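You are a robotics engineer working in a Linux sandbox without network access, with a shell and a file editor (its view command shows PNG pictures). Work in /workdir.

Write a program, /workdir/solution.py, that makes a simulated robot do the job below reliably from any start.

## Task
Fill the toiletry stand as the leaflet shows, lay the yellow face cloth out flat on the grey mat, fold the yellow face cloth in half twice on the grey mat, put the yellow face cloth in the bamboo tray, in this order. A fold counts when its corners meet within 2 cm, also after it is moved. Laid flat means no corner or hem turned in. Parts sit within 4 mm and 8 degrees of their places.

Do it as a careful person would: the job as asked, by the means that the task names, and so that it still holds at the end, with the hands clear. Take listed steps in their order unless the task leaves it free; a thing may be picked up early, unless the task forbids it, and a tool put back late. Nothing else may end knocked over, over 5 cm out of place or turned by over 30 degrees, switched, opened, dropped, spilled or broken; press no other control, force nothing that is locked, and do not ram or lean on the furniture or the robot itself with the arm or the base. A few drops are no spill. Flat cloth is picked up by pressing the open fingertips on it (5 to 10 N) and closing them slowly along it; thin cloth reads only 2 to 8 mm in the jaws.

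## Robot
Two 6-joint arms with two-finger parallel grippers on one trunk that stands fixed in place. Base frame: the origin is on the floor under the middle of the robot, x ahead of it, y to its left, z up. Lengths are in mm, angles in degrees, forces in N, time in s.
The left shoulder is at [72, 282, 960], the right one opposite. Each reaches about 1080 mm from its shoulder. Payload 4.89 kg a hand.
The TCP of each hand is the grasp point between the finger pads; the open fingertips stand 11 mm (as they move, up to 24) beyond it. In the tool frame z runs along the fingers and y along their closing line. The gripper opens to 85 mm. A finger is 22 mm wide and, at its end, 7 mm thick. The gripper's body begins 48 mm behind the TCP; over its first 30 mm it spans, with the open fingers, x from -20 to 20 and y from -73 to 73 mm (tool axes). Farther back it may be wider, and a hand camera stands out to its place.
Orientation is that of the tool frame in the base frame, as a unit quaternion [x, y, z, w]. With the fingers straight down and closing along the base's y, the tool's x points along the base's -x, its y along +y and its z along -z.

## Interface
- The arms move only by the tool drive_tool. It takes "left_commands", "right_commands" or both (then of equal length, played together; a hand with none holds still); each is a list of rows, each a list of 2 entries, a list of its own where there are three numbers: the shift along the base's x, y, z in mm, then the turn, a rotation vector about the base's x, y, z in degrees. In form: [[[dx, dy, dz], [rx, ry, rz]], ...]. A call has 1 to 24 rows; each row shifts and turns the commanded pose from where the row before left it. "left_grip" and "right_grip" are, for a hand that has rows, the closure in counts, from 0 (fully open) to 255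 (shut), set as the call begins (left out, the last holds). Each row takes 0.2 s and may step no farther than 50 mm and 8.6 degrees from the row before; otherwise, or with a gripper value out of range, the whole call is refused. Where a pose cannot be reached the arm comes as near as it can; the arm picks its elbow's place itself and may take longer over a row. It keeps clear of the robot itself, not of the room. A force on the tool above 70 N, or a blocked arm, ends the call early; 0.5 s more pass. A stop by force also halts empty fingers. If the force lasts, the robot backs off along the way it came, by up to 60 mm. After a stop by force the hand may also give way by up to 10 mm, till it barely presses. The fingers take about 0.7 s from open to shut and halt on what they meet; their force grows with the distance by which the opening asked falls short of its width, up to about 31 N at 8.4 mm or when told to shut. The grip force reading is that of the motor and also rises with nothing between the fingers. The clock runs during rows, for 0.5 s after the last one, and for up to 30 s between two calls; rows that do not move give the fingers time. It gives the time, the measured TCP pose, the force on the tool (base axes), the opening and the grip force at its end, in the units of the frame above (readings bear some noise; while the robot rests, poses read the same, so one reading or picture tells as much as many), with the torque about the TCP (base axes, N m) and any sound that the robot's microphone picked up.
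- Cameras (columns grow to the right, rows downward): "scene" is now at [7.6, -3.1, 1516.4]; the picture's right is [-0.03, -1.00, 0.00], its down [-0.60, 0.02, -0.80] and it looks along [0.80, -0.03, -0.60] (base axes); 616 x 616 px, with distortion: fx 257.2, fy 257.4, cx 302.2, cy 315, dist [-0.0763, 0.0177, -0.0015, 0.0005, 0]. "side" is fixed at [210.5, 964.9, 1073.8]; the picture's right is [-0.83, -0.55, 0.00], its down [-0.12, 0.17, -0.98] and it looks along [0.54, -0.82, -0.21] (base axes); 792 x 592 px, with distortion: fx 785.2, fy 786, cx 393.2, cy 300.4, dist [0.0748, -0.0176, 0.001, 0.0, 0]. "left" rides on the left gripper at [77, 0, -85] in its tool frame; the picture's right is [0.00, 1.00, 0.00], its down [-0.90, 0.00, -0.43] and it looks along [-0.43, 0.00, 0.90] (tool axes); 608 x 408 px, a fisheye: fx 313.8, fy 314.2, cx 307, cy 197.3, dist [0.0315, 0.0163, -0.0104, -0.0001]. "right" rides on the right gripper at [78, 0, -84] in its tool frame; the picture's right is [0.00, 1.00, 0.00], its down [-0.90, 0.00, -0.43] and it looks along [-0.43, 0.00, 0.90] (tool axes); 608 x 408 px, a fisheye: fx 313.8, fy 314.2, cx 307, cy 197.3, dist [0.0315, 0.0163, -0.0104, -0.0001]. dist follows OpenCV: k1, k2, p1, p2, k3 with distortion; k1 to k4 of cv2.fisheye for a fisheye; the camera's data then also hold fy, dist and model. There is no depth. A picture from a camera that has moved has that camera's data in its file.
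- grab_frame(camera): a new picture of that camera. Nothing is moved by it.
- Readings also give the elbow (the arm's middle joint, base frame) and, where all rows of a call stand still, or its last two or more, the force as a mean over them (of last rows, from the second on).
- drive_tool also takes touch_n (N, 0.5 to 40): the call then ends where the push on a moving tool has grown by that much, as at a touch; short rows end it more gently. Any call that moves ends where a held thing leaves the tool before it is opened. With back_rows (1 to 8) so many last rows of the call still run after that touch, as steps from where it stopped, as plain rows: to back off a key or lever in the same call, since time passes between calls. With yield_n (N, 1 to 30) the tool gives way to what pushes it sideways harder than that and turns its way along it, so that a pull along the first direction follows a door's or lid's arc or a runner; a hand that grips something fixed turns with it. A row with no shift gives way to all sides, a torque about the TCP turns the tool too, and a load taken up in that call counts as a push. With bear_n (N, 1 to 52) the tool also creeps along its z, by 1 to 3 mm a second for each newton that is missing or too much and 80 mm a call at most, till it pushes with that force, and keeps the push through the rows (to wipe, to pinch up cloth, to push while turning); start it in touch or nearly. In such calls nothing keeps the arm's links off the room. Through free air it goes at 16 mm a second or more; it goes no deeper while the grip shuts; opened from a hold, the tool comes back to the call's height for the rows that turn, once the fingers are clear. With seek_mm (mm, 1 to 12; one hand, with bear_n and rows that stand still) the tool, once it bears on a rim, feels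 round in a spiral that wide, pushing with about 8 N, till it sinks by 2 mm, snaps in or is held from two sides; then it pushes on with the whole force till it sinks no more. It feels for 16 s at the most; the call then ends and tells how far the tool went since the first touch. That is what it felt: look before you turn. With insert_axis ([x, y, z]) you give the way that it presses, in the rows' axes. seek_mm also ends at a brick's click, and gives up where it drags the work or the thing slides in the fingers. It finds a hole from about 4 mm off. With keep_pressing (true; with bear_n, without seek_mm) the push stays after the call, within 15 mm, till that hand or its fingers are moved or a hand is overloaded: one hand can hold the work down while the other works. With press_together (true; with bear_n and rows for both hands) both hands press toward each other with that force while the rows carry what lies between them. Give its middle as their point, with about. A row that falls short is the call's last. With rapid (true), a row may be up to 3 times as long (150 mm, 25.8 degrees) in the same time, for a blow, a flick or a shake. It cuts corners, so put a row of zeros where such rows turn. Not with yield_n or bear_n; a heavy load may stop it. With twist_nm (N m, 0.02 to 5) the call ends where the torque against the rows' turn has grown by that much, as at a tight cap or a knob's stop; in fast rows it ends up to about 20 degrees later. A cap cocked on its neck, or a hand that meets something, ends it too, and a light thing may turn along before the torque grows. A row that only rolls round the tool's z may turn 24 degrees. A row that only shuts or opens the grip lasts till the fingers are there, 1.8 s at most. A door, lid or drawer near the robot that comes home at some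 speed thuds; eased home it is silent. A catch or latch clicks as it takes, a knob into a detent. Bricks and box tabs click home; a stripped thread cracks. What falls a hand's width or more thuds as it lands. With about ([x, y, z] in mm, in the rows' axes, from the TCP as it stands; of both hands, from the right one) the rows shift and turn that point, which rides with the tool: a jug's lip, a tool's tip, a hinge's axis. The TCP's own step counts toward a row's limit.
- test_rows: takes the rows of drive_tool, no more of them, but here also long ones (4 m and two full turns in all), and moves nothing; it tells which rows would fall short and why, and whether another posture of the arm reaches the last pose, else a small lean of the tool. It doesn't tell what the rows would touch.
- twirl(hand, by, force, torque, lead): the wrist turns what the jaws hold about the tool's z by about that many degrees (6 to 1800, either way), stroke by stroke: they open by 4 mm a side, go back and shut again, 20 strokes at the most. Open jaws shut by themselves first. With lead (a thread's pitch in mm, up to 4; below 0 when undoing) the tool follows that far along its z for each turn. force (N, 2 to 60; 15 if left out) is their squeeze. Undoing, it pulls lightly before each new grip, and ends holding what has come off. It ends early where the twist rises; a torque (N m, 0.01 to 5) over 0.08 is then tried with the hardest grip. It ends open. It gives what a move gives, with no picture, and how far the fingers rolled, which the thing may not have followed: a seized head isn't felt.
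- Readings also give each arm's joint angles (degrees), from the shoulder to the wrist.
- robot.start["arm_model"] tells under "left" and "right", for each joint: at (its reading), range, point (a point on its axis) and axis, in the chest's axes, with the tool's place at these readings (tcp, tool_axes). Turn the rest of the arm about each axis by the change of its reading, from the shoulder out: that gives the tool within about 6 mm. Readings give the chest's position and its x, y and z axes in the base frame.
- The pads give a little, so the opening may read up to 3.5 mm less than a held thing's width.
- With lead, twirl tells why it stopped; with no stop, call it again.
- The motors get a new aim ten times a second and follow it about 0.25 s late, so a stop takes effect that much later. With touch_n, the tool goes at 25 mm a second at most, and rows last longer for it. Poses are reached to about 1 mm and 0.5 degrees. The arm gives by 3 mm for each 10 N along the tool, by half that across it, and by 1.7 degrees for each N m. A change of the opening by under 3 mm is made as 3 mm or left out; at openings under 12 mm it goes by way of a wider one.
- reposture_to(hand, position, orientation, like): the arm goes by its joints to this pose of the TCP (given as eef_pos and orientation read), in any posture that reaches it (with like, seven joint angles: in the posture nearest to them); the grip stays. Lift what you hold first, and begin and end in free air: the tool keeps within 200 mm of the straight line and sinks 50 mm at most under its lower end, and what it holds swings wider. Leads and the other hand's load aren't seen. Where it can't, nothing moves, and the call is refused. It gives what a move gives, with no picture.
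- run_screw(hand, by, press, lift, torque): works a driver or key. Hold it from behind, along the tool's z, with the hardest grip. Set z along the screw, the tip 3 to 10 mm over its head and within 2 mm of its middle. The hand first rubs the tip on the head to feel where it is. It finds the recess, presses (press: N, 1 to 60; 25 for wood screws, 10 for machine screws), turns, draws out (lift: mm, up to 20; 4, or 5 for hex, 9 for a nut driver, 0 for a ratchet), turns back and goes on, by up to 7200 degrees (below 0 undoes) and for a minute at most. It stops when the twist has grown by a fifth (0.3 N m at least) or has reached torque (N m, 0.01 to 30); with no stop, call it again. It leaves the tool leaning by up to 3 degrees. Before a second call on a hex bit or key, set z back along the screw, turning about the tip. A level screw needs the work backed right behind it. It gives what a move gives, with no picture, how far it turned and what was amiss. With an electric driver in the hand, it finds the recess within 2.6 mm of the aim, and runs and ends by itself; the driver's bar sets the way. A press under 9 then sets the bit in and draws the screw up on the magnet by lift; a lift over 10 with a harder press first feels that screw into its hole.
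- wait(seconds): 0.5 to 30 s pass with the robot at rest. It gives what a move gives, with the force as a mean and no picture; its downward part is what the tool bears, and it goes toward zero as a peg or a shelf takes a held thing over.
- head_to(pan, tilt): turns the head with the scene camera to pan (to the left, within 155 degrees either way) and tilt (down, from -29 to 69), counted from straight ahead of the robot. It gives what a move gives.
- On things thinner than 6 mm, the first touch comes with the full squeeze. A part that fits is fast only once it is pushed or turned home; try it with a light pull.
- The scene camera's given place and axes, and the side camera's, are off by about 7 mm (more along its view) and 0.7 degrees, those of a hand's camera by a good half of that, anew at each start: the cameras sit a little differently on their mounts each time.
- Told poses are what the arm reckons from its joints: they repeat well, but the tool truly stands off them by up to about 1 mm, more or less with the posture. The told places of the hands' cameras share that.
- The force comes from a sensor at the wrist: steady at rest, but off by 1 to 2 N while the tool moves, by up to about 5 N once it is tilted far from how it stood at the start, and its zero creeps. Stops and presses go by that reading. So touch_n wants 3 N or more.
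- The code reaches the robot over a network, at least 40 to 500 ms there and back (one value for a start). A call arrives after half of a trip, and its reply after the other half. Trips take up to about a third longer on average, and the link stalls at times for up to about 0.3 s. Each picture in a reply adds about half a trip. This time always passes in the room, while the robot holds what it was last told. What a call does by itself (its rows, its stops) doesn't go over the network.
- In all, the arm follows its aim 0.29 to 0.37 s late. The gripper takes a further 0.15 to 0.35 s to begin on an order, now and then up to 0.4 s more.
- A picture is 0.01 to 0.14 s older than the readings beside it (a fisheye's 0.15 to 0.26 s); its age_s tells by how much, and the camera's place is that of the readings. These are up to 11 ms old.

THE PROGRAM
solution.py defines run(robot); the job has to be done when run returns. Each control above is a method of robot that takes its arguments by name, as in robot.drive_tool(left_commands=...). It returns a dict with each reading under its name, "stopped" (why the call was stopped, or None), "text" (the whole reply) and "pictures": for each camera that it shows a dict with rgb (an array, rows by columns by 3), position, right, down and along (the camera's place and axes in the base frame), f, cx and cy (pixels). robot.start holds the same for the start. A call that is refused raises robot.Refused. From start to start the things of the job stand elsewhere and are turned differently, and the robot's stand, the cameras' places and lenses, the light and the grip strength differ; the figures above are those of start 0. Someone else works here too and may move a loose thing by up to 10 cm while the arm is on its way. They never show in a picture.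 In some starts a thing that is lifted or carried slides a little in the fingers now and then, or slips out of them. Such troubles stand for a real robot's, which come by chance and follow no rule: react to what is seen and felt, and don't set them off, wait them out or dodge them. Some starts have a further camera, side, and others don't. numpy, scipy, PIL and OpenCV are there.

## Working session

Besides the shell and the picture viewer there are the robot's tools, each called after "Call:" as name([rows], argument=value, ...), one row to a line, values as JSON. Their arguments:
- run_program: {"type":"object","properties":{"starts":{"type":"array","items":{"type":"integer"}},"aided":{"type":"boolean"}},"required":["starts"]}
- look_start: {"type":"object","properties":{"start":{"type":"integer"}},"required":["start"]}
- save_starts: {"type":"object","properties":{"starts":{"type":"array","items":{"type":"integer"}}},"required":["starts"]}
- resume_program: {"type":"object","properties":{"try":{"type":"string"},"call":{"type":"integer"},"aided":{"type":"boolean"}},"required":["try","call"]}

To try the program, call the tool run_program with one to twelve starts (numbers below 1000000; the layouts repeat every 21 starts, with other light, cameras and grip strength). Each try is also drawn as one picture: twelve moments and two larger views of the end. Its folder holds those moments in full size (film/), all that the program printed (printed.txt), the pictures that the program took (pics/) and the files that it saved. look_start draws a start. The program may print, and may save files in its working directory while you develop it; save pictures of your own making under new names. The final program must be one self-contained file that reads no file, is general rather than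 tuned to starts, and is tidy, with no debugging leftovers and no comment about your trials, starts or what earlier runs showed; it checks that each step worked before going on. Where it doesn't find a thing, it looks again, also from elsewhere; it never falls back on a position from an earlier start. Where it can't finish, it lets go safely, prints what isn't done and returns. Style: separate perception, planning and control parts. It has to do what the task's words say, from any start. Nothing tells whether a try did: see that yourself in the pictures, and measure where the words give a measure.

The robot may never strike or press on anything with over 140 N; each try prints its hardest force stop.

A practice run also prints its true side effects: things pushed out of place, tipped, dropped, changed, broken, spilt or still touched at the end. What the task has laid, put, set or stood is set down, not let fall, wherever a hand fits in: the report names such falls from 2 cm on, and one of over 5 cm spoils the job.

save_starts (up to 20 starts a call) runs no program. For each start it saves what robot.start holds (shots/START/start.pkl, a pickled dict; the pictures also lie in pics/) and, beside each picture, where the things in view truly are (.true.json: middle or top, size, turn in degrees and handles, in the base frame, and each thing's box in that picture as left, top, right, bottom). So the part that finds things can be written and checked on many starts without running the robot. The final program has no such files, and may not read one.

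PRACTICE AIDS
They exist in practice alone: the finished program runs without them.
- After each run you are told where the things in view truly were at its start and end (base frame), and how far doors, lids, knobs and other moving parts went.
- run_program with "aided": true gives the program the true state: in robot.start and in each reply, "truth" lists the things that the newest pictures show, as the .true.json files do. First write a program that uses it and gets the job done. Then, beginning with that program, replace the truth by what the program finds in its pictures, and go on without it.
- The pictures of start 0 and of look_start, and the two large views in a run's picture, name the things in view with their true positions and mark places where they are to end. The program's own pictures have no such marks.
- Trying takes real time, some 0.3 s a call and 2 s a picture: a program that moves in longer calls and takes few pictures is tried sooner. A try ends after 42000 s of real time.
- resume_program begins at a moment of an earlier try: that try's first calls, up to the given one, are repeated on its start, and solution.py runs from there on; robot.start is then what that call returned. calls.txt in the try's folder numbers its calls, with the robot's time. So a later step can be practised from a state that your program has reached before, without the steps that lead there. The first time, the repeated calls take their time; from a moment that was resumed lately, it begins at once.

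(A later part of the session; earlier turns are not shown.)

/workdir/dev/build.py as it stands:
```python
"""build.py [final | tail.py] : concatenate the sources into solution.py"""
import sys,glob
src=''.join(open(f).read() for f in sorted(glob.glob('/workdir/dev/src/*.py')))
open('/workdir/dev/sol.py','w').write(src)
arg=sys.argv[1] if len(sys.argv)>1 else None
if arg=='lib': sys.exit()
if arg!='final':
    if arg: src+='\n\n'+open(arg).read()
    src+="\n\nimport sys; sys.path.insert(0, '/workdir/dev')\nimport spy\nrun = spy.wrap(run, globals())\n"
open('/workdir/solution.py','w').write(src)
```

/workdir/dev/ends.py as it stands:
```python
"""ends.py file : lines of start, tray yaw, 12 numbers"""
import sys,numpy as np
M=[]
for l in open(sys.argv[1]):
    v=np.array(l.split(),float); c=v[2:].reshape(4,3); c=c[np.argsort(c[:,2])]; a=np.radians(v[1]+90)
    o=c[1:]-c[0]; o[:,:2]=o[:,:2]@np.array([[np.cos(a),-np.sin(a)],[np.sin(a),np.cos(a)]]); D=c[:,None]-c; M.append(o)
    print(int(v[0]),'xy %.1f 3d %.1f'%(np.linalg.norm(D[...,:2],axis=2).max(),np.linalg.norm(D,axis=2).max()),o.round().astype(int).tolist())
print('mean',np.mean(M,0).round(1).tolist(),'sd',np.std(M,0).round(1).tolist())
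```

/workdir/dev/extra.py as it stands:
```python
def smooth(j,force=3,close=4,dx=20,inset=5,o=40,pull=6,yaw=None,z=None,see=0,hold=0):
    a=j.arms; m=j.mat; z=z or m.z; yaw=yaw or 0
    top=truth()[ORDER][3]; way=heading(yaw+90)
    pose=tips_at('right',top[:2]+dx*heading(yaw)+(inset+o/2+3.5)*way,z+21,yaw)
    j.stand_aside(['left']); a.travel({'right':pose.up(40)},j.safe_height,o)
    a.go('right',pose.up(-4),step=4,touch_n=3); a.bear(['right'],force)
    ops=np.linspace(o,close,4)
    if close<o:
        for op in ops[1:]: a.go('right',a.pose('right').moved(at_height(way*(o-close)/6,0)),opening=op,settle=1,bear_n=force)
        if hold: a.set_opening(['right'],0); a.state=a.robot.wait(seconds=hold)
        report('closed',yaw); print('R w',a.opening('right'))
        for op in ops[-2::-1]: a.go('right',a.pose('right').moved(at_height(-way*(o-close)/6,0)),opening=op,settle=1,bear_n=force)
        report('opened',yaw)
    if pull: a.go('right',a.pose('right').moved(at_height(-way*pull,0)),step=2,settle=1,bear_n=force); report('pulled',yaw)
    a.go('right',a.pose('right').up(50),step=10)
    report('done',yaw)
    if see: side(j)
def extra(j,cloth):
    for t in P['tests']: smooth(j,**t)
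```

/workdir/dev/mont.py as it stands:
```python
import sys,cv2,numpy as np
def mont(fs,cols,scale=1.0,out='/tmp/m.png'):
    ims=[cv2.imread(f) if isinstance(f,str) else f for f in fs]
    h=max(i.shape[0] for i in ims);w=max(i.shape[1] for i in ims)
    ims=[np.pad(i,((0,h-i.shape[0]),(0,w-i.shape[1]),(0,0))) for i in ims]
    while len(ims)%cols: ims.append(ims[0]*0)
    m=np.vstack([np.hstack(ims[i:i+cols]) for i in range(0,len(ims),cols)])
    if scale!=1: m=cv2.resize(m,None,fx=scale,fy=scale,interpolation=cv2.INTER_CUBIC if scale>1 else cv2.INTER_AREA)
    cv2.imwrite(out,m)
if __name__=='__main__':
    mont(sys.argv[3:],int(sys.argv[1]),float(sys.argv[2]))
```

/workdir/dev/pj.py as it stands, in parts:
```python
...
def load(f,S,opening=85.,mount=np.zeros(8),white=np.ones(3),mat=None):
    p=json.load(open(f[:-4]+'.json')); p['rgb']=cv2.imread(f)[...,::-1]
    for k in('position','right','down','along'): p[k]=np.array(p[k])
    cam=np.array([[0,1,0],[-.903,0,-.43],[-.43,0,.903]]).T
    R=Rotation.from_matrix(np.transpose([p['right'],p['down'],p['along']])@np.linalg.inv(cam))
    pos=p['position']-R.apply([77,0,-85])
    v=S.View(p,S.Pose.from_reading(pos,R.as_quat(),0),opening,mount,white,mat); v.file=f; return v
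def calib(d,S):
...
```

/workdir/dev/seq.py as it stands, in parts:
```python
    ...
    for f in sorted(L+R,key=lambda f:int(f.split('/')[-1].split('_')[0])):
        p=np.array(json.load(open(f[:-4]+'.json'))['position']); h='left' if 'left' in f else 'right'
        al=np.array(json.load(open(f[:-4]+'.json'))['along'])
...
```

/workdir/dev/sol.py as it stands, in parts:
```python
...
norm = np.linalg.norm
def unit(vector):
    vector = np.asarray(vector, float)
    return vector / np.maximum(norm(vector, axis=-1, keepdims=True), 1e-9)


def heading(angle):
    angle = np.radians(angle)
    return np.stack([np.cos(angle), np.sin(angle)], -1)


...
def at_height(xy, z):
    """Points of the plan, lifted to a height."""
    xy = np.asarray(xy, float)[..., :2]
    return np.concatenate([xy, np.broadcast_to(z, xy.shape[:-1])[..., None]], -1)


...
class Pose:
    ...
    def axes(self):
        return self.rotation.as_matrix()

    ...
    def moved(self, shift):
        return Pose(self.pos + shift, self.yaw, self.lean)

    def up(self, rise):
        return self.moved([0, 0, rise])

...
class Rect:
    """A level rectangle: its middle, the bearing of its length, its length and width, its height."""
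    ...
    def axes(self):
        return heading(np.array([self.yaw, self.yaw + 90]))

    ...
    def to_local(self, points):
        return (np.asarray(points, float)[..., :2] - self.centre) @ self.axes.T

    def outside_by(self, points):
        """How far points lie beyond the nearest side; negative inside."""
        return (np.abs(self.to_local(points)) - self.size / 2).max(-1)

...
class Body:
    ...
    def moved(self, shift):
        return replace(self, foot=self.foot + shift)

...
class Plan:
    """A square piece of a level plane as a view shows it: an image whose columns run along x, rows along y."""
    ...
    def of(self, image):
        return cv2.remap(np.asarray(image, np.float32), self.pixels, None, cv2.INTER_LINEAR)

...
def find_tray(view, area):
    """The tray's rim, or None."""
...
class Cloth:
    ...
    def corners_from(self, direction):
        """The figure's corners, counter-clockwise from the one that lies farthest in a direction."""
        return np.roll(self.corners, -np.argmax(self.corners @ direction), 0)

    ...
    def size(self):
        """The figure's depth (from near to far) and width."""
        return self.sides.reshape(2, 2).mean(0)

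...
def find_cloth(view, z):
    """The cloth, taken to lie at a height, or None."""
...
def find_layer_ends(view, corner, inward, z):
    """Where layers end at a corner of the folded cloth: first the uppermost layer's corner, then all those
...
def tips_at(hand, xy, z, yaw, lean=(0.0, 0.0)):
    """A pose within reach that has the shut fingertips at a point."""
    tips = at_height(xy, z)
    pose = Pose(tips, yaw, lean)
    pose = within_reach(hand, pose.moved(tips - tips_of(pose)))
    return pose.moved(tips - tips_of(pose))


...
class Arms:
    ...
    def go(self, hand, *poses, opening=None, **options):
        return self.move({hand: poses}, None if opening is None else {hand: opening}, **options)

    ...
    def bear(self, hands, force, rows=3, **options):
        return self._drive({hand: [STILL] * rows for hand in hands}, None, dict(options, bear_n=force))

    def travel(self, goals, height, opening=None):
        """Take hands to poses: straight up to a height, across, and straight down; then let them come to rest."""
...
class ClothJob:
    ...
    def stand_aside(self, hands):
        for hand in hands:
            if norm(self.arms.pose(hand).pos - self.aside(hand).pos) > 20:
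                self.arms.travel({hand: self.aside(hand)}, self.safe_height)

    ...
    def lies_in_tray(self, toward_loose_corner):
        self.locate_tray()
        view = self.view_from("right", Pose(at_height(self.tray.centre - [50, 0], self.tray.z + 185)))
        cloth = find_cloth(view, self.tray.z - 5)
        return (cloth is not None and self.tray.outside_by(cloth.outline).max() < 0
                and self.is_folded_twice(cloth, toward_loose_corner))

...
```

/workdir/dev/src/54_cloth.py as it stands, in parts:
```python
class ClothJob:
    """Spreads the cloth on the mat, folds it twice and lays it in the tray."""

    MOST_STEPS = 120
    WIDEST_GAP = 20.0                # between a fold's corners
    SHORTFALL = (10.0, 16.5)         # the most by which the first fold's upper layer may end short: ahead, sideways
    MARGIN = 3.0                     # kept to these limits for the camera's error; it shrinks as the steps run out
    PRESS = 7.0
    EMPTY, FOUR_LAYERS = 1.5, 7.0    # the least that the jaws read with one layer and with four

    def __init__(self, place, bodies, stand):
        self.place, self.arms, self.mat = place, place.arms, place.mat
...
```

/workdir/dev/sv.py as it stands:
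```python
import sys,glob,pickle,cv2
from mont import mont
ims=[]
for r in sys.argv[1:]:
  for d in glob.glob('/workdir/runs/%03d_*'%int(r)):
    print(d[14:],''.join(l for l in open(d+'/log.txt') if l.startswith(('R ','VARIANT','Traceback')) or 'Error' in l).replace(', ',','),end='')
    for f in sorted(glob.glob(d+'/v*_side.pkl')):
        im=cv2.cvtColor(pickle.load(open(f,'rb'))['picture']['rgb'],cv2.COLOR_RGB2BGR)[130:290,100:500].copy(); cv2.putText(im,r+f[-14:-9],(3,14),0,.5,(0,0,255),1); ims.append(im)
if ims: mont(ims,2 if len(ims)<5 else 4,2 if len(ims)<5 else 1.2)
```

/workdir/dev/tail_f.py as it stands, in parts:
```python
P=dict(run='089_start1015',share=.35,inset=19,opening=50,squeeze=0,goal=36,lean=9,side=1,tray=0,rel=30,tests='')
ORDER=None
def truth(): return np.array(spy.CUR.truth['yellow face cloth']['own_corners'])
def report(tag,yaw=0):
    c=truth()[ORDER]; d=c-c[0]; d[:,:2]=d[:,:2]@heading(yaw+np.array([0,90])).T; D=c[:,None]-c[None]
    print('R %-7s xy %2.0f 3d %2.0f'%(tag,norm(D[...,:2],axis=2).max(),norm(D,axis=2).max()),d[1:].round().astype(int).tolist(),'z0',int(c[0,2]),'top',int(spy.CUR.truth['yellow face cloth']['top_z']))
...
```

View /tmp/seq140.png

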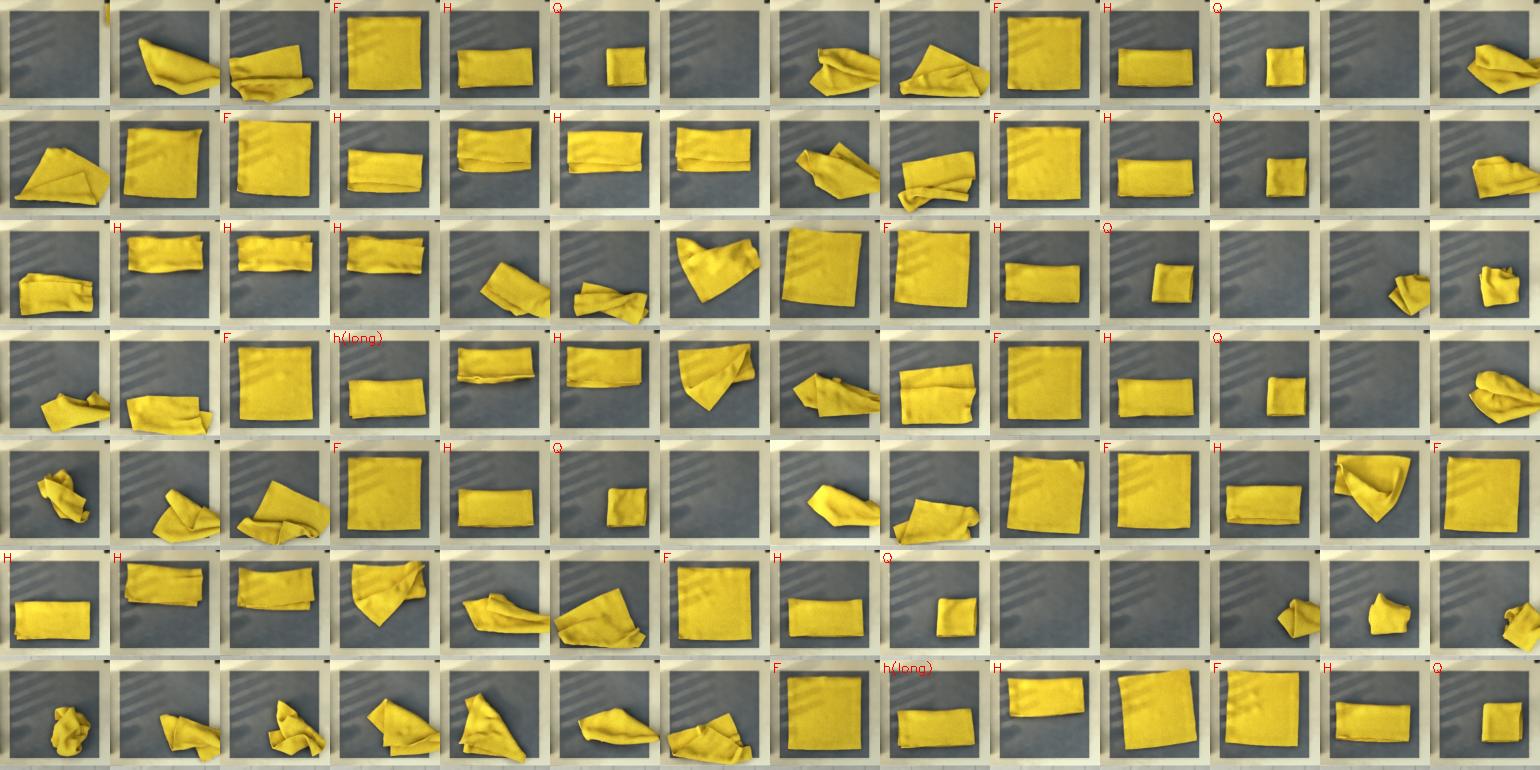

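```bash
cd /workdir/dev; cat > tr.py <<'E'
"""tr.py out run_dir... : the in-tray checks"""
import sys,json,numpy as np,cv2,pj,pickle,sol as S
ims=[]
for d in sys.argv[2:]:
    mat,mount,white,L,R=pj.calib(d,S); J=[json.load(open(f[:-4]+'.json')) for f in R]
    ld=lambda f: pj.load(f,S,85,mount['right'],white['right'],mat)
    for i,(f,j) in enumerate(zip(R,J)):
        p=np.array(j['position'])
        if abs(p[2]-1035.5)<2.5 and p[1]<mat.centre[1]-270 and p[0]<680 and j['along'][0]>.4:
            tray=S.find_tray(ld(R[i-1]),S.Rect(mat.centre+[0,-350],0.,np.array([700.,700.]),mat.z-3))
            if tray is None: continue
            v=ld(f); c=S.find_cloth(v,tray.z-5); txt='%s %s out%.0f sz%s b%.0f w%.0f'%(d[-3:],f.split('/')[-1].split('_')[0],tray.outside_by(c.outline).max(),c.size.round().astype(int).tolist(),c.bluntness,c.waviness)
            txt+=' yaw%.0f off%s'%(tray.yaw,tray.to_local(c.centre).round().astype(int).tolist())
            def plan(v,cen,half,z,n=170):
                pl=S.Plan(v,cen,half,z,2*half/n); return np.dstack([pl.of(v.picture['rgb'][...,k]) for k in(2,1,0)]).astype(np.uint8)[:n,:n].copy(),pl
            a,_=plan(v,tray.centre,115,tray.z-5); b=a*0; g=0
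            if i+1<len(R) and abs(J[i+1]['position'][2]-916)<5:
                w=ld(R[i+1]); corner,p1,_,p2=c.corners_from(np.array(J[i+1]['position'][:2])-c.centre); e=S.find_layer_ends(w,corner,S.unit(S.unit(p1-corner)+S.unit(p2-corner)),c.z)
                b,pl=plan(w,corner+20,42,c.z); b=np.clip((b.astype(float)-60)*1.4,0,255).astype(np.uint8)
                if e is not None:
                    g=np.linalg.norm(e[:,None]-e,axis=2).max(); txt+=' gap %.1f %s'%(g,((e[1:]-e[0])@tray.axes.T).round().astype(int).tolist())
                    for k,q in enumerate(e): cv2.circle(b,tuple(((q-pl.corner)/pl.pitch).round().astype(int)),2,(255,0,0) if k else (0,0,255),-1)
            im=np.hstack([x.transpose(1,0,2)[::-1,::-1] for x in(a,b)]).copy(); last=i+2>=len(R)
            cv2.putText(im,'%s %.0f %s'%(d[-3:],g,'OK' if last else ''),(2,12),0,.45,(0,0,255),1); ims.append(im); print(txt.replace(', ',','),'OK' if last else '')
pickle.dump(ims,open(sys.argv[1],'wb'))
E
python3 tr.py /tmp/a.pkl ../runs/098_start{140,136,141} > /tmp/a.txt & python3 tr.py /tmp/b.pkl ../runs/098_start{139,146,147,137,138,142,143,144,145} > /tmp/b.txt; wait; cat /tmp/a.txt /tmp/b.txt; python3 -c "
import pickle;from mont import mont
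mont(pickle.load(open('/tmp/a.pkl','rb'))+pickle.load(open('/tmp/b.pkl','rb')),5)"
```

```text
140 310 out-12 sz[146,149] b4 w7 yaw7 off[2,7] gap 17.7 [[3,-18],[3,-18]] 
140 422 out-6 sz[152,147] b8 w6 yaw7 off[8,1] gap 22.4 [[8,-21],[2,1],[8,-21]] 
140 647 out-10 sz[156,149] b9 w11 yaw7 off[8,1] gap 18.1 [[6,-17],[1,0],[6,-17]] 
140 858 out-15 sz[146,145] b6 w11 yaw7 off[2,6] gap 21.1 [[5,-19],[0,1],[5,-19]] 
140 1090 out-12 sz[149,148] b7 w6 yaw7 off[6,3] gap 19.0 [[4,-18],[1,-2],[4,-18]] 
140 1225 out-6 sz[156,147] b6 w8 yaw7 off[10,4] gap 21.0 [[10,-18],[2,2],[10,-18]] 
140 1491 out-16 sz[149,147] b6 w9 yaw7 off[3,4] gap 21.5 [[7,-18],[1,2],[7,-18]] 
140 1762 out-12 sz[149,144] b6 w6 yaw7 off[5,5] gap 18.0 [[8,-16],[8,-16]] OK
136 309 out-18 sz[146,144] b6 w7 yaw-4 off[-1,4] gap 19.7 [[-2,-20],[-2,-20]] 
136 799 out-13 sz[142,142] b7 w7 yaw-4 off[2,8] gap 19.2 [[4,-19],[4,-19]] 
136 1073 out-15 sz[146,140] b8 w8 yaw-4 off[4,3] gap 14.4 [[-1,-5],[-1,-5],[11,-10]] OK
141 498 out-8 sz[151,150] b7 w13 yaw9 off[2,8] gap 17.9 [[2,-18],[2,-18]] 
141 608 out-9 sz[147,150] b6 w8 yaw9 off[8,10] gap 17.6 [[2,-18],[2,-18]] 
141 897 out-16 sz[145,149] b7 w8 yaw9 off[-4,4] gap 14.7 [[-1,-15],[-1,-15]] OK
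139 692 out-15 sz[144,147] b6 w7 yaw2 off[-1,0] gap 13.9 [[1,-14],[1,-14]] OK
146 312 out-15 sz[148,147] b8 w5 yaw-7 off[4,4] gap 19.8 [[8,-17],[2,1],[8,-17]] 
146 523 out-18 sz[146,146] b7 w7 yaw-6 off[1,-1] gap 17.6 [[-5,-17],[-5,-17]] 
146 708 out-16 sz[145,147] b6 w5 yaw-6 off[-3,3] gap 16.4 [[-5,-15],[-4,-16]] OK
147 331 out-15 sz[148,149] b8 w7 yaw1 off[1,3] gap 18.5 [[-3,-18],[-3,-18]] 
147 662 out-16 sz[151,148] b9 w8 yaw1 off[0,0] gap 14.0 [[-2,-13],[-1,-14]] OK
137 446 out-12 sz[149,145] b7 w10 yaw-9 off[1,6] gap 22.8 [[1,-23],[1,-23]] 
137 570 out-16 sz[151,145] b9 w10 yaw-9 off[1,1] gap 11.1 [[0,-11],[0,-11]] OK
138 588 out-16 sz[146,144] b7 w7 yaw-3 off[-3,6] gap 15.4 [[2,-15],[2,-15]] OK
142 379 out-15 sz[146,143] b7 w7 yaw-9 off[1,6] gap 17.3 [[4,-17],[3,-16]] 
142 503 out-12 sz[151,150] b8 w9 yaw-9 off[2,5] gap 13.2 [[1,-13],[1,-13]] OK
143 429 out-11 sz[148,147] b7 w5 yaw1 off[4,2] gap 16.6 [[3,-16],[3,-16]] OK
144 453 out-13 sz[150,142] b8 w9 yaw-4 off[4,1] gap 5.8 [[0,-6],[0,-6]] OK
145 357 out-11 sz[154,142] b8 w6 yaw8 off[8,-3] gap 6.6 [[2,-5],[3,-6]] OK
```

View /tmp/m.png

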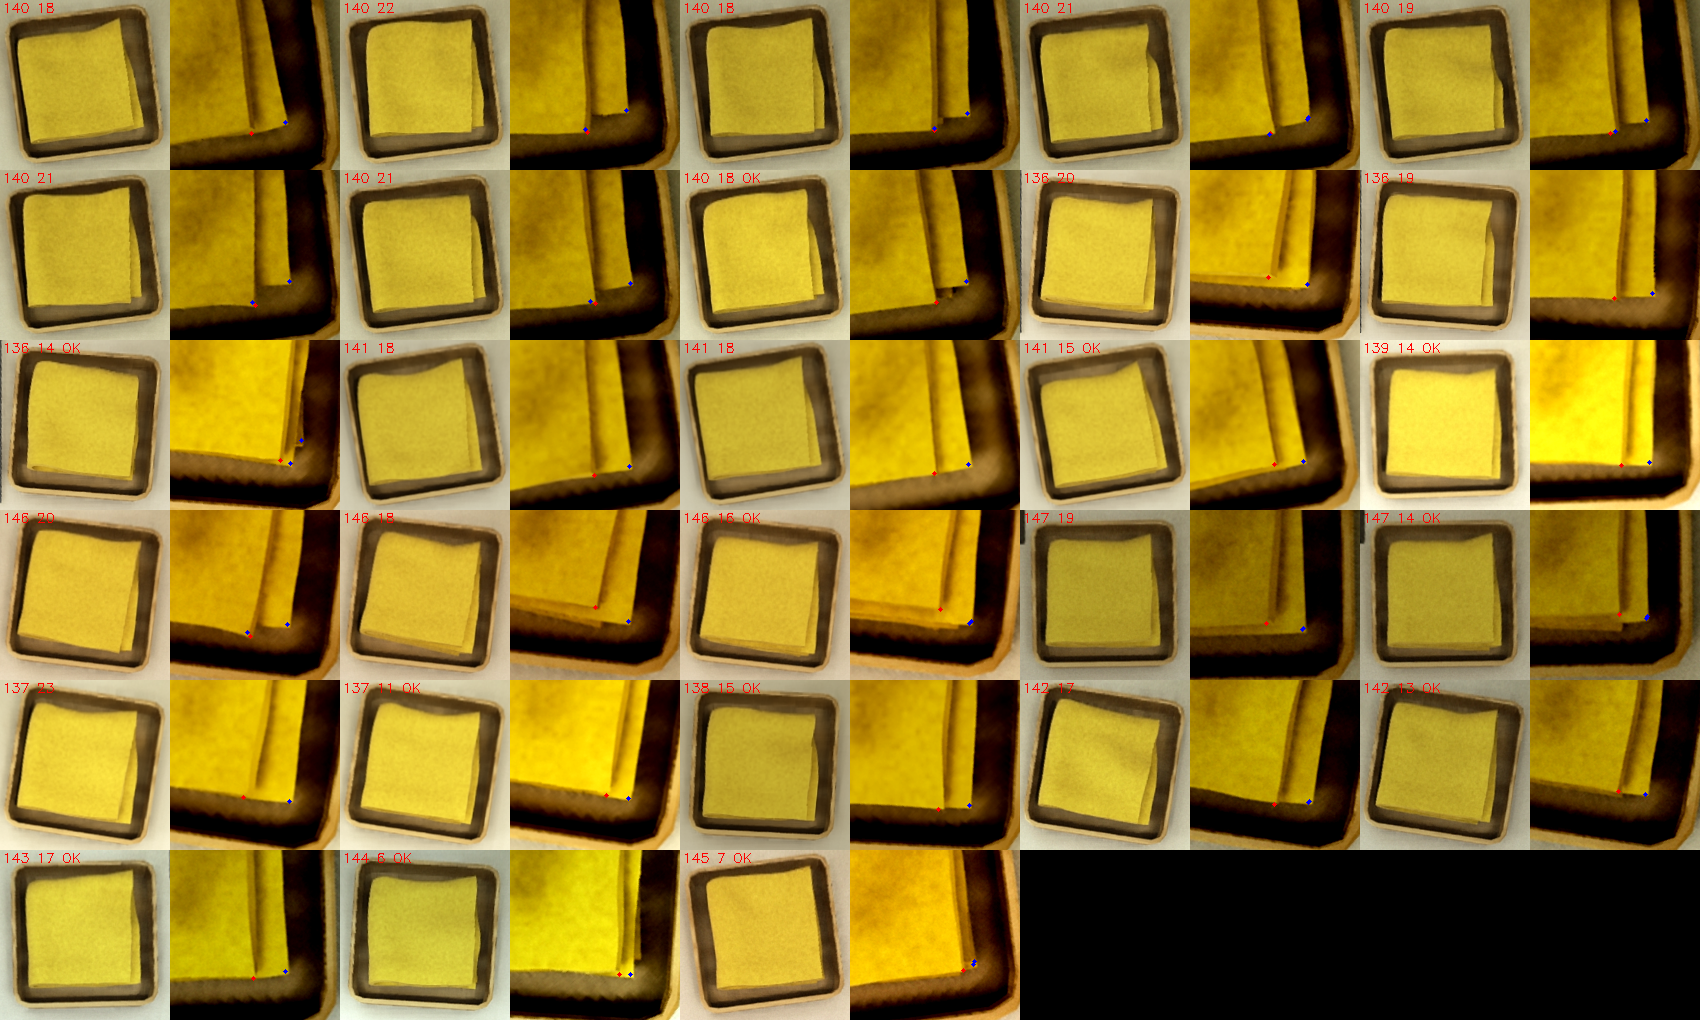

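```bash
cd /workdir/dev; cat >> extra.py <<'E'
def stroke(j,force=4,pull=6,dx=30,inset=25,o=20,tray=1):
    a=j.arms; yaw=j.tray.yaw if tray else 0; z=j.tray.z if tray else j.mat.z+20
    top=truth()[ORDER][3]; way=heading(yaw+90)
    pose=tips_at('right',top[:2]+dx*heading(yaw)+inset*way,z,yaw-90)
    j.stand_aside(['left']); a.travel({'right':pose.up(30)},j.safe_height,o)
    a.go('right',pose.up(-4),step=4,touch_n=3); a.bear(['right'],force)
    a.go('right',a.pose('right').moved(at_height(-way*pull,0)),step=2,settle=1,bear_n=force)
    a.go('right',a.pose('right').up(50),step=10)
    report('p%d'%pull,yaw)
E
python3 - <<'E'
s=open('/workdir/dev/tail_f.py').read()
s+="        for t in P.get('after',()): stroke(j,**t)\n        j.lies_in_tray(np.array([-1.,-1.]))\n"
open('/workdir/dev/tail_f.py','w').write(s)
E
cat > queue.txt <<E
side=0,tray=1,after=[dict(pull=6),dict(pull=6),dict(pull=6)]
E
python3 build.py tail_f.py
```

```text
(no output)
```

Call:
resume_program(try="089_start1015", call=245, aided=true)

```text
start 1015: the program ran to its end; ended at 623 s after 66 calls; force stops 0; side effects: none; picture: runs/109_start1015/film.png
truly, at the start (base frame, mm): toiletry stand middle [804.0, 232.0, 751.0], turned -90.0 degrees; footed soap dish middle [676.0, 327.0, 756.0], turned -68.0 degrees; shampoo bottle middle [663.0, 450.0, 782.0], turned -62.0 degrees; shower gel bottle middle [953.0, 510.0, 782.0], turned 20.0 degrees; lotion bottle middle [804.0, 388.0, 782.0], turned 113.0 degrees; tooth mug middle [955.0, 427.0, 777.0], turned -175.0 degrees; round guest soap middle [981.0, 315.0, 750.0], turned 171.0 degrees; yellow face cloth middle [974.0, -349.0, 759.0], its own corners [[1036.0, -261.0, 743.0], [1017.0, -404.0, 743.0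], [976.0, -454.0, 743.0], [857.0, -269.0, 748.0]], 35% lying open; grey mat top [785.0, 0.0, 743.0], turned -90.0 degrees; bamboo tray top [713.0, -356.0, 746.0], turned -87.0 degrees; bamboo tray middle [713.0, -356.0, 753.0], turned -87.0 degrees
truly, at the end (base frame, mm): toiletry stand middle [805.0, 232.0, 751.0], turned -90.0 degrees; footed soap dish middle [690.0, 232.0, 762.0], turned -47.0 degrees; shampoo bottle middle [756.0, 232.0, 788.0], turned -79.0 degrees; shower gel bottle middle [809.0, 232.0, 788.0], turned 1.0 degrees; lotion bottle middle [865.0, 232.0, 788.0], turned 102.0 degrees; tooth mug middle [926.0, 232.0, 783.0], turned -144.0 degrees; round guest soap middle [690.0, 233.0, 782.0], turned 131.0 degrees; yellow face cloth middle [713.0, -368.0, 758.0], its own corners [[653.0, -435.0, 773.0], [651.0, -446.0, 759.0], [656.0, -445.0, 754.0], [650.0, -434.0, 750.0]], 27% lying open; grey mat top [785.0, 0.0, 743.0], turned -90.0 degrees; bamboo tray top [713.0, -356.0, 746.0], turned -87.0 degrees; bamboo tray middle [713.0, -356.0, 753.0], turned -87.0 degrees
```

```bash
cd /workdir/dev; python3 sv.py 109; d=$(ls -d ../runs/109_*); grep -E 'stroke|  T ' $d/log.txt | cut -c1-120; tail -5 $d/log.txt; python3 - <<E
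import glob,pickle,cv2
from mont import mont
fs=sorted(glob.glob('$d/v*.pkl')); fs=[fs[-5],fs[-2]]
mont([cv2.cvtColor(pickle.load(open(f,'rb'))['picture']['rgb'],cv2.COLOR_RGB2BGR)[50:300,150:460] for f in fs],2,1.5)
E
```

```text
109_start1015 VARIANT {'side': 0,'tray': 1,'after': [{'pull': 6},{'pull': 6},{'pull': 6}]}
R fold2   xy 11 3d 28 [[4,-8,5],[-2,-9,10],[3,1,28]] z0 746 top 778
R tray    xy 13 3d 29 [[5,-11,4],[0,-12,9],[4,1,29]] z0 750 top 779
R p6      xy 12 3d 24 [[4,-11,4],[-1,-12,9],[3,-1,24]] z0 750 top 778
R p6      xy 13 3d 24 [[5,-11,4],[0,-12,9],[3,-1,24]] z0 750 top 778
R p6      xy 13 3d 23 [[5,-11,4],[0,-12,9],[3,-1,23]] z0 750 top 778
[45] stroke t=585 R[ 679.8 -392.   879.7] y-87 l[0 0] F[0 0 0] w20.0 g0
[46] stroke t=587 R[ 679.9 -392.6  819.1] y-87 l[0 0] F[0 0 0] w20.0 g0
[47] stroke t=589 R[ 680.2 -391.5  787. ] y-87 l[0 0] F[ 0 -1  3] w20.0 g0 touch_n=3 STOP row 9 (right hand): touch
[48] stroke t=591 R[ 680.1 -391.8  785.8] y-87 l[0 0] F[ 0 -1  4] w20.0 g0 bear_n=4
[49] stroke t=592 R[ 680.9 -396.8  786. ] y-87 l[0 0] F[0 2 3] w20.0 g0 bear_n=4
[50] stroke t=594 R[ 680.2 -397.3  835.1] y-87 l[0 0] F[0 0 0] w20.0 g0
[51] stroke t=596 R[ 681.3 -397.8  818.7] y-87 l[0 0] F[0 0 0] w20.0 g0
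[52] stroke t=598 R[ 680.7 -397.9  786.9] y-87 l[0 0] F[0 0 3] w20.0 g0 touch_n=3 STOP row 9 (right hand): touch
[53] stroke t=600 R[ 680.6 -397.9  786.7] y-87 l[0 0] F[0 0 3] w20.0 g0 bear_n=4
[54] stroke t=601 R[ 680.6 -403.1  785.7] y-87 l[0 0] F[1 1 4] w20.0 g0 bear_n=4
[55] stroke t=603 R[ 680.8 -403.7  835.2] y-87 l[0 0] F[0 0 0] w20.0 g0
[56] stroke t=605 R[ 679.9 -402.6  818.8] y-87 l[0 0] F[1 0 0] w20.0 g0
[57] stroke t=608 R[ 681.3 -402.5  786.4] y-87 l[0 0] F[0 0 3] w20.0 g0 touch_n=3 STOP row 9 (right hand): touch
[58] stroke t=609 R[ 681.2 -402.6  785.9] y-87 l[0 0] F[0 0 4] w20.0 g0 bear_n=4
[59] stroke t=610 R[ 682.1 -408.2  786. ] y-88 l[0 0] F[0 1 4] w20.0 g0 bear_n=4
[60] stroke t=612 R[ 681.8 -408.2  834.9] y-87 l[0 0] F[0 0 0] w20.0 g0
   > find_layer_ends [[ 653.6 -431.7]
 [ 651.4 -444.8]
 [ 650.7 -444.1]]
   > judge_meeting True
END
```

View /tmp/m.png

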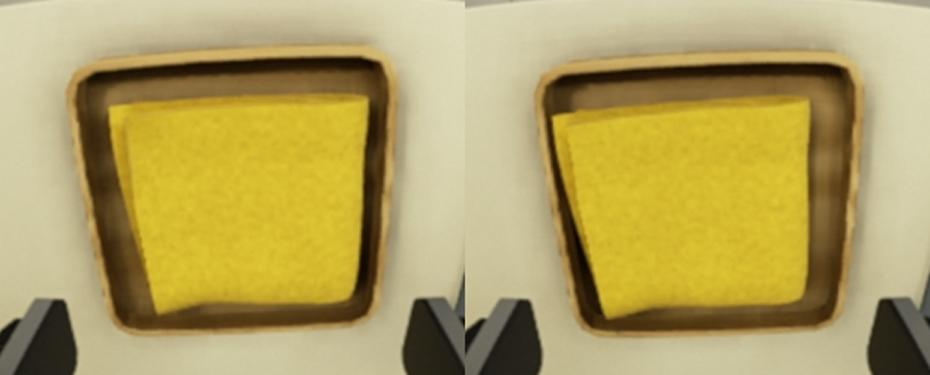

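```bash
cd /workdir/dev; python3 build.py final; python3 ends.py e090.txt; python3 seq.py ../runs/090_start{134,125,126,127,128,129} > /tmp/a.txt & python3 seq.py ../runs/090_start{130,131,132,133,135} > /tmp/b.txt; wait; cat /tmp/a.txt /tmp/b.txt; python3 tr.py /tmp/a.pkl ../runs/090_start134; python3 -c "
import pickle;from mont import mont
mont(pickle.load(open('/tmp/a.pkl','rb')),2,2)"
```

```text
125 xy 15.1 3d 20.6 [[1, -2, 6], [-1, -7, 12], [-1, 8, 19]]
126 xy 16.1 3d 27.7 [[2, -16, 5], [0, -16, 11], [5, -4, 27]]
127 xy 14.6 3d 22.2 [[4, -9, 4], [2, -14, 9], [3, 0, 22]]
128 xy 14.3 3d 24.3 [[5, -13, 4], [3, -14, 10], [3, -2, 24]]
129 xy 12.0 3d 18.1 [[-1, -11, 6], [-1, -12, 12], [-1, -1, 18]]
130 xy 14.0 3d 27.6 [[3, -9, 5], [2, -11, 10], [5, 2, 27]]
131 xy 16.8 3d 25.2 [[4, -16, 5], [-1, -16, 9], [0, -3, 25]]
132 xy 14.3 3d 20.1 [[0, -11, 5], [-4, -13, 10], [-2, 1, 20]]
133 xy 16.6 3d 24.9 [[-1, -8, 7], [-9, -7, 11], [-10, 7, 22]]
134 xy 21.9 3d 31.1 [[9, -9, 4], [-4, -8, 7], [-6, 7, 26]]
135 xy 15.1 3d 24.0 [[2, -10, 5], [1, -15, 10], [-1, 0, 24]]
mean [[2.4, -10.3, 5.1], [-1.2, -12.1, 10.1], [-0.4, 1.3, 23.1]] sd [[2.8, 3.8, 0.9], [3.5, 3.3, 1.4], [4.3, 4.0, 3.0]]
134 16 ... Fh(long)H. FH(0,14)(0,0)Q(11)T... FH(0,6)(0,0)Q(10)T
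125 47 ... FH(0,7)(0,0)Q(12)T........ Fh(long)H..... FH(0,14). Fh(long)H Fh(long)H. FH(29,0).H..... FH(17,5). FH(0,4)(0,0)Q(11)T
126 14 ... Fh(long)HH Fh(long)H. FH(0,11)(0,0)Q(9)T
127 7 .... FH(0,7)(0,0)Q(11)T
128 6 ... FH(0,13)(1,0)Q(9)T
129 10 .... FH(14,5). FH(0,7)(0,0)Q(9)T
130 6 ... FH(0,8)(0,0)Q(13)T
131 6 ... FH(0,11)(0,0)Q(10)T
132 6 ... FH(0,6)(0,0)Q(14)T
133 16 ... FH(0,6)(0,0)Q(13)....... FH(0,7)(0,0)Q(11)T
135 14 ... FH(0,12)(0,0)Q(12)..... FH(0,8)(0,0)Q(14)T
134 384 out-10 sz[145,152] b8 w6 yaw2 off[1,5] gap 17.8 [[-1,-18],[-1,-18]] 
134 492 out-15 sz[152,150] b10 w9 yaw2 off[2,3] gap 16.0 [[3,-16],[3,-16]] OK
```

View /tmp/m.png

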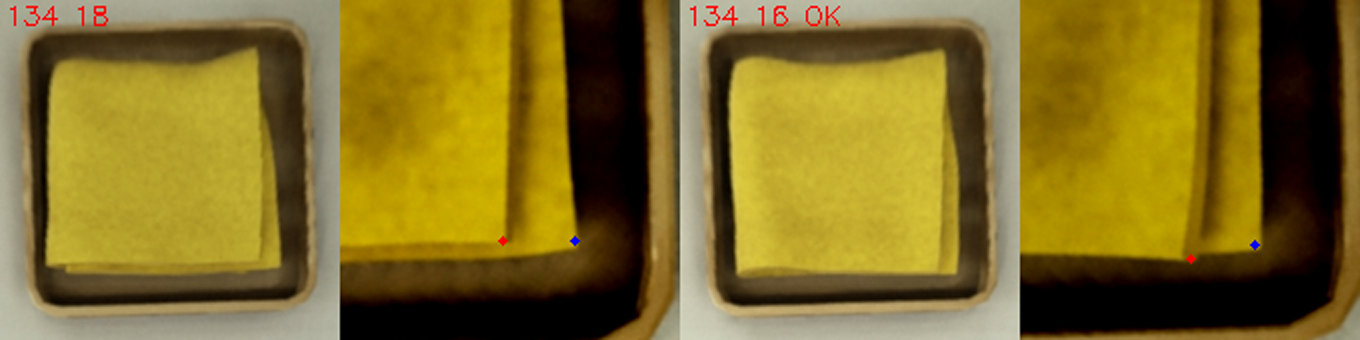

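```bash
cd /workdir/dev; diff final_090.py final_098.py | cut -c1-150; diff ../runs/089_start1015/solution.py final_090.py | grep -E 'goals|right": near|fold_way|SHORTFALL|sides\[1\]' | cut -c1-150;  python3 tr.py /tmp/a.pkl ../runs/090_start{125,126,127,128,129} > /tmp/a.txt & python3 tr.py /tmp/b.pkl ../runs/090_start{130,131,132,133,135} > /tmp/b.txt; wait; cat /tmp/a.txt /tmp/b.txt
```

```text
1101,1102c1101,1102
<     """The way to take a part and to set it in its place that best keeps the hand clear of all else.
<     Where there is room, the hand takes it turned by the liked angle from the arm's direction."""
---
>     """The way to take a part and to set it in its place that best keeps the hand clear of all else; None if the
>     part stands too far off. Where there is room, the hand takes it turned by the liked angle from the arm's direction."""
1115c1115
<     for lean in range(0, 41, 4):
---
>     for lean in range(0, 33, 4):
1120,1122c1120
<     if not transfers:
<         raise Trouble(f"the {body.part.name} is out of reach")
<     return max(transfers, key=lambda option: option[0])[1]
---
>     return max(transfers, key=lambda option: option[0])[1] if transfers else None
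1125,1126c1123,1124
< def fallen_grasps(hand, body, toward_top, opening, table_z):
<     """Poses within reach that take a lying or leaning part across its middle, and how awkward they are."""
---
> def middle_grasps(hand, body, toward_top, opening, table_z):
>     """Poses within reach that take a part across its middle, and how awkward they are."""
1128c1126
<     for yaw, lean, roll in product(yaws_closing_along(left_of(toward_top), 0), range(-30, 51, 10), (0, -12, 12, -22, 22)):
---
>     for yaw, lean, roll in product(yaws_closing_along(left_of(toward_top), 0), range(-30, 61, 5), (0, -12, 12, -22, 22)):
1137,1138c1135,1136
< def plan_righting(hand, body, spot, others, stand):
<     """How to take a part that is not upright and to set it down at a free spot: upright if the hand can turn it
---
> def plan_fetching(hand, body, spot, others, stand):
>     """How to take a fallen or distant part and to set it down at a free spot: upright if the hand can turn it
1142c1140
<     toward_top = -outward_from(hand, body.foot) if body.tilt > UPSIDE_DOWN else unit(body.axis[:2])
---
>     toward_top = unit(body.axis[:2]) if UPRIGHT < body.tilt < UPSIDE_DOWN else -outward_from(hand, body.foot)
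1144c1142
<     for grasp, awkwardness in fallen_grasps(hand, body, toward_top, opening, stand.z - STAND_HEIGHT):
---
>     for grasp, awkwardness in middle_grasps(hand, body, toward_top, opening, stand.z - STAND_HEIGHT):
1157c1155
<         raise Trouble(f"the {body.part.name} has fallen where the hand cannot take it")
---
>         raise Trouble(f"the {body.part.name} is where the hand cannot take it")
1604c1602
<         self.area = place.region(45, 320, (540, 1000))
---
>         self.area = place.region(90, 320, (630, 1000))
1651c1649,1651
<         view = self.view_from(self.plan(standing(part, place, self.place.table_z)).grasp.up(115))
---
>         transfer = self.plan(standing(part, place, self.place.table_z))
>         short_of_it = Pose(at_height(place[:2] - 90 * outward_from(self.HAND, place), self.safe_height))
>         view = self.view_from(transfer.grasp.up(115) if transfer else short_of_it)
1663,1664c1663,1664
<     def stand_up(self, body):
<         """Take a part that lies or leans, and set it down on the mat, upright if the hand can turn it so far."""
---
>     def fetch(self, body):
>         """Take a fallen or distant part, and set it down on the mat, upright if the hand can turn it so far."""
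1666c1666
<         grasp, opening, goal = plan_righting(self.HAND, body, spot, self.others(body.part), self.stand)
---
>         grasp, opening, goal = plan_fetching(self.HAND, body, spot, self.others(body.part), self.stand)
1681,1682c1681,1683
<         if body.tilt > UPRIGHT:
<             self.stand_up(body)
---
>         transfer = self.plan(body) if body.tilt <= UPRIGHT else None
>         if transfer is None:
>             self.fetch(body)
1686d1686
<         transfer = self.plan(body)
<     goals = {"left": near_left - 59 * inward - (FROM_SIDE + 3) * leftward,
<              "right": near_right - 55 * inward + (FROM_SIDE - 9) * leftward}
>     goals = {"left": near_left - 57.5 * inward - (FROM_SIDE + 4.5) * leftward,
>              "right": near_right - 53.5 * inward + (FROM_SIDE - 10.5) * leftward}
<             {"left": fold_way("left", pose, end - 38 * way + left_of(way), around.mat.z, arc)})
>             {"left": fold_way("left", pose, end - 36 * way + left_of(way), around.mat.z, arc)})
125 308 out-12 sz[150,149] b6 w8 yaw-7 off[3,3] gap 17.6 [[0,-18],[0,-18]] 
125 918 out-16 sz[152,146] b9 w8 yaw-7 off[3,2] gap 17.0 [[2,-17],[1,-16]] OK
126 440 out-14 sz[146,147] b6 w7 yaw1 off[3,5] gap 15.3 [[-4,-15],[-4,-15]] OK
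127 323 out-14 sz[145,148] b7 w4 yaw7 off[-1,6] gap 16.5 [[0,-17],[0,-17]] OK
128 324 out-12 sz[149,153] b6 w6 yaw0 off[0,3] gap 12.6 [[0,-13],[0,-13]] OK
129 374 out-10 sz[150,151] b6 w5 yaw6 off[3,2] gap 12.6 [[2,-12],[2,-12]] OK
130 311 out-13 sz[149,151] b7 w6 yaw9 off[3,5] gap 17.3 [[-3,-17],[-3,-17]] OK
131 324 out-15 sz[148,151] b7 w7 yaw5 off[5,2] gap 15.2 [[-2,-15],[-2,-15]] OK
132 311 out-10 sz[146,143] b6 w9 yaw-3 off[5,2] gap 16.0 [[-3,-16],[-3,-15]] OK
133 474 out-13 sz[148,144] b8 w6 yaw3 off[5,0] gap 16.0 [[1,-16],[1,-16]] OK
135 444 out-14 sz[147,146] b6 w6 yaw-1 off[2,7] gap 16.4 [[2,-16],[2,-16]] OK
```

```bash
cd /workdir/dev; sed -i 's/MOST_STEPS = 120/MOST_STEPS = 170/' src/54_cloth.py; python3 build.py final; diff final_098.py ../solution.py; cp -r src src_bak10
```

```text
1795c1795
<     MOST_STEPS = 120
---
>     MOST_STEPS = 170
```

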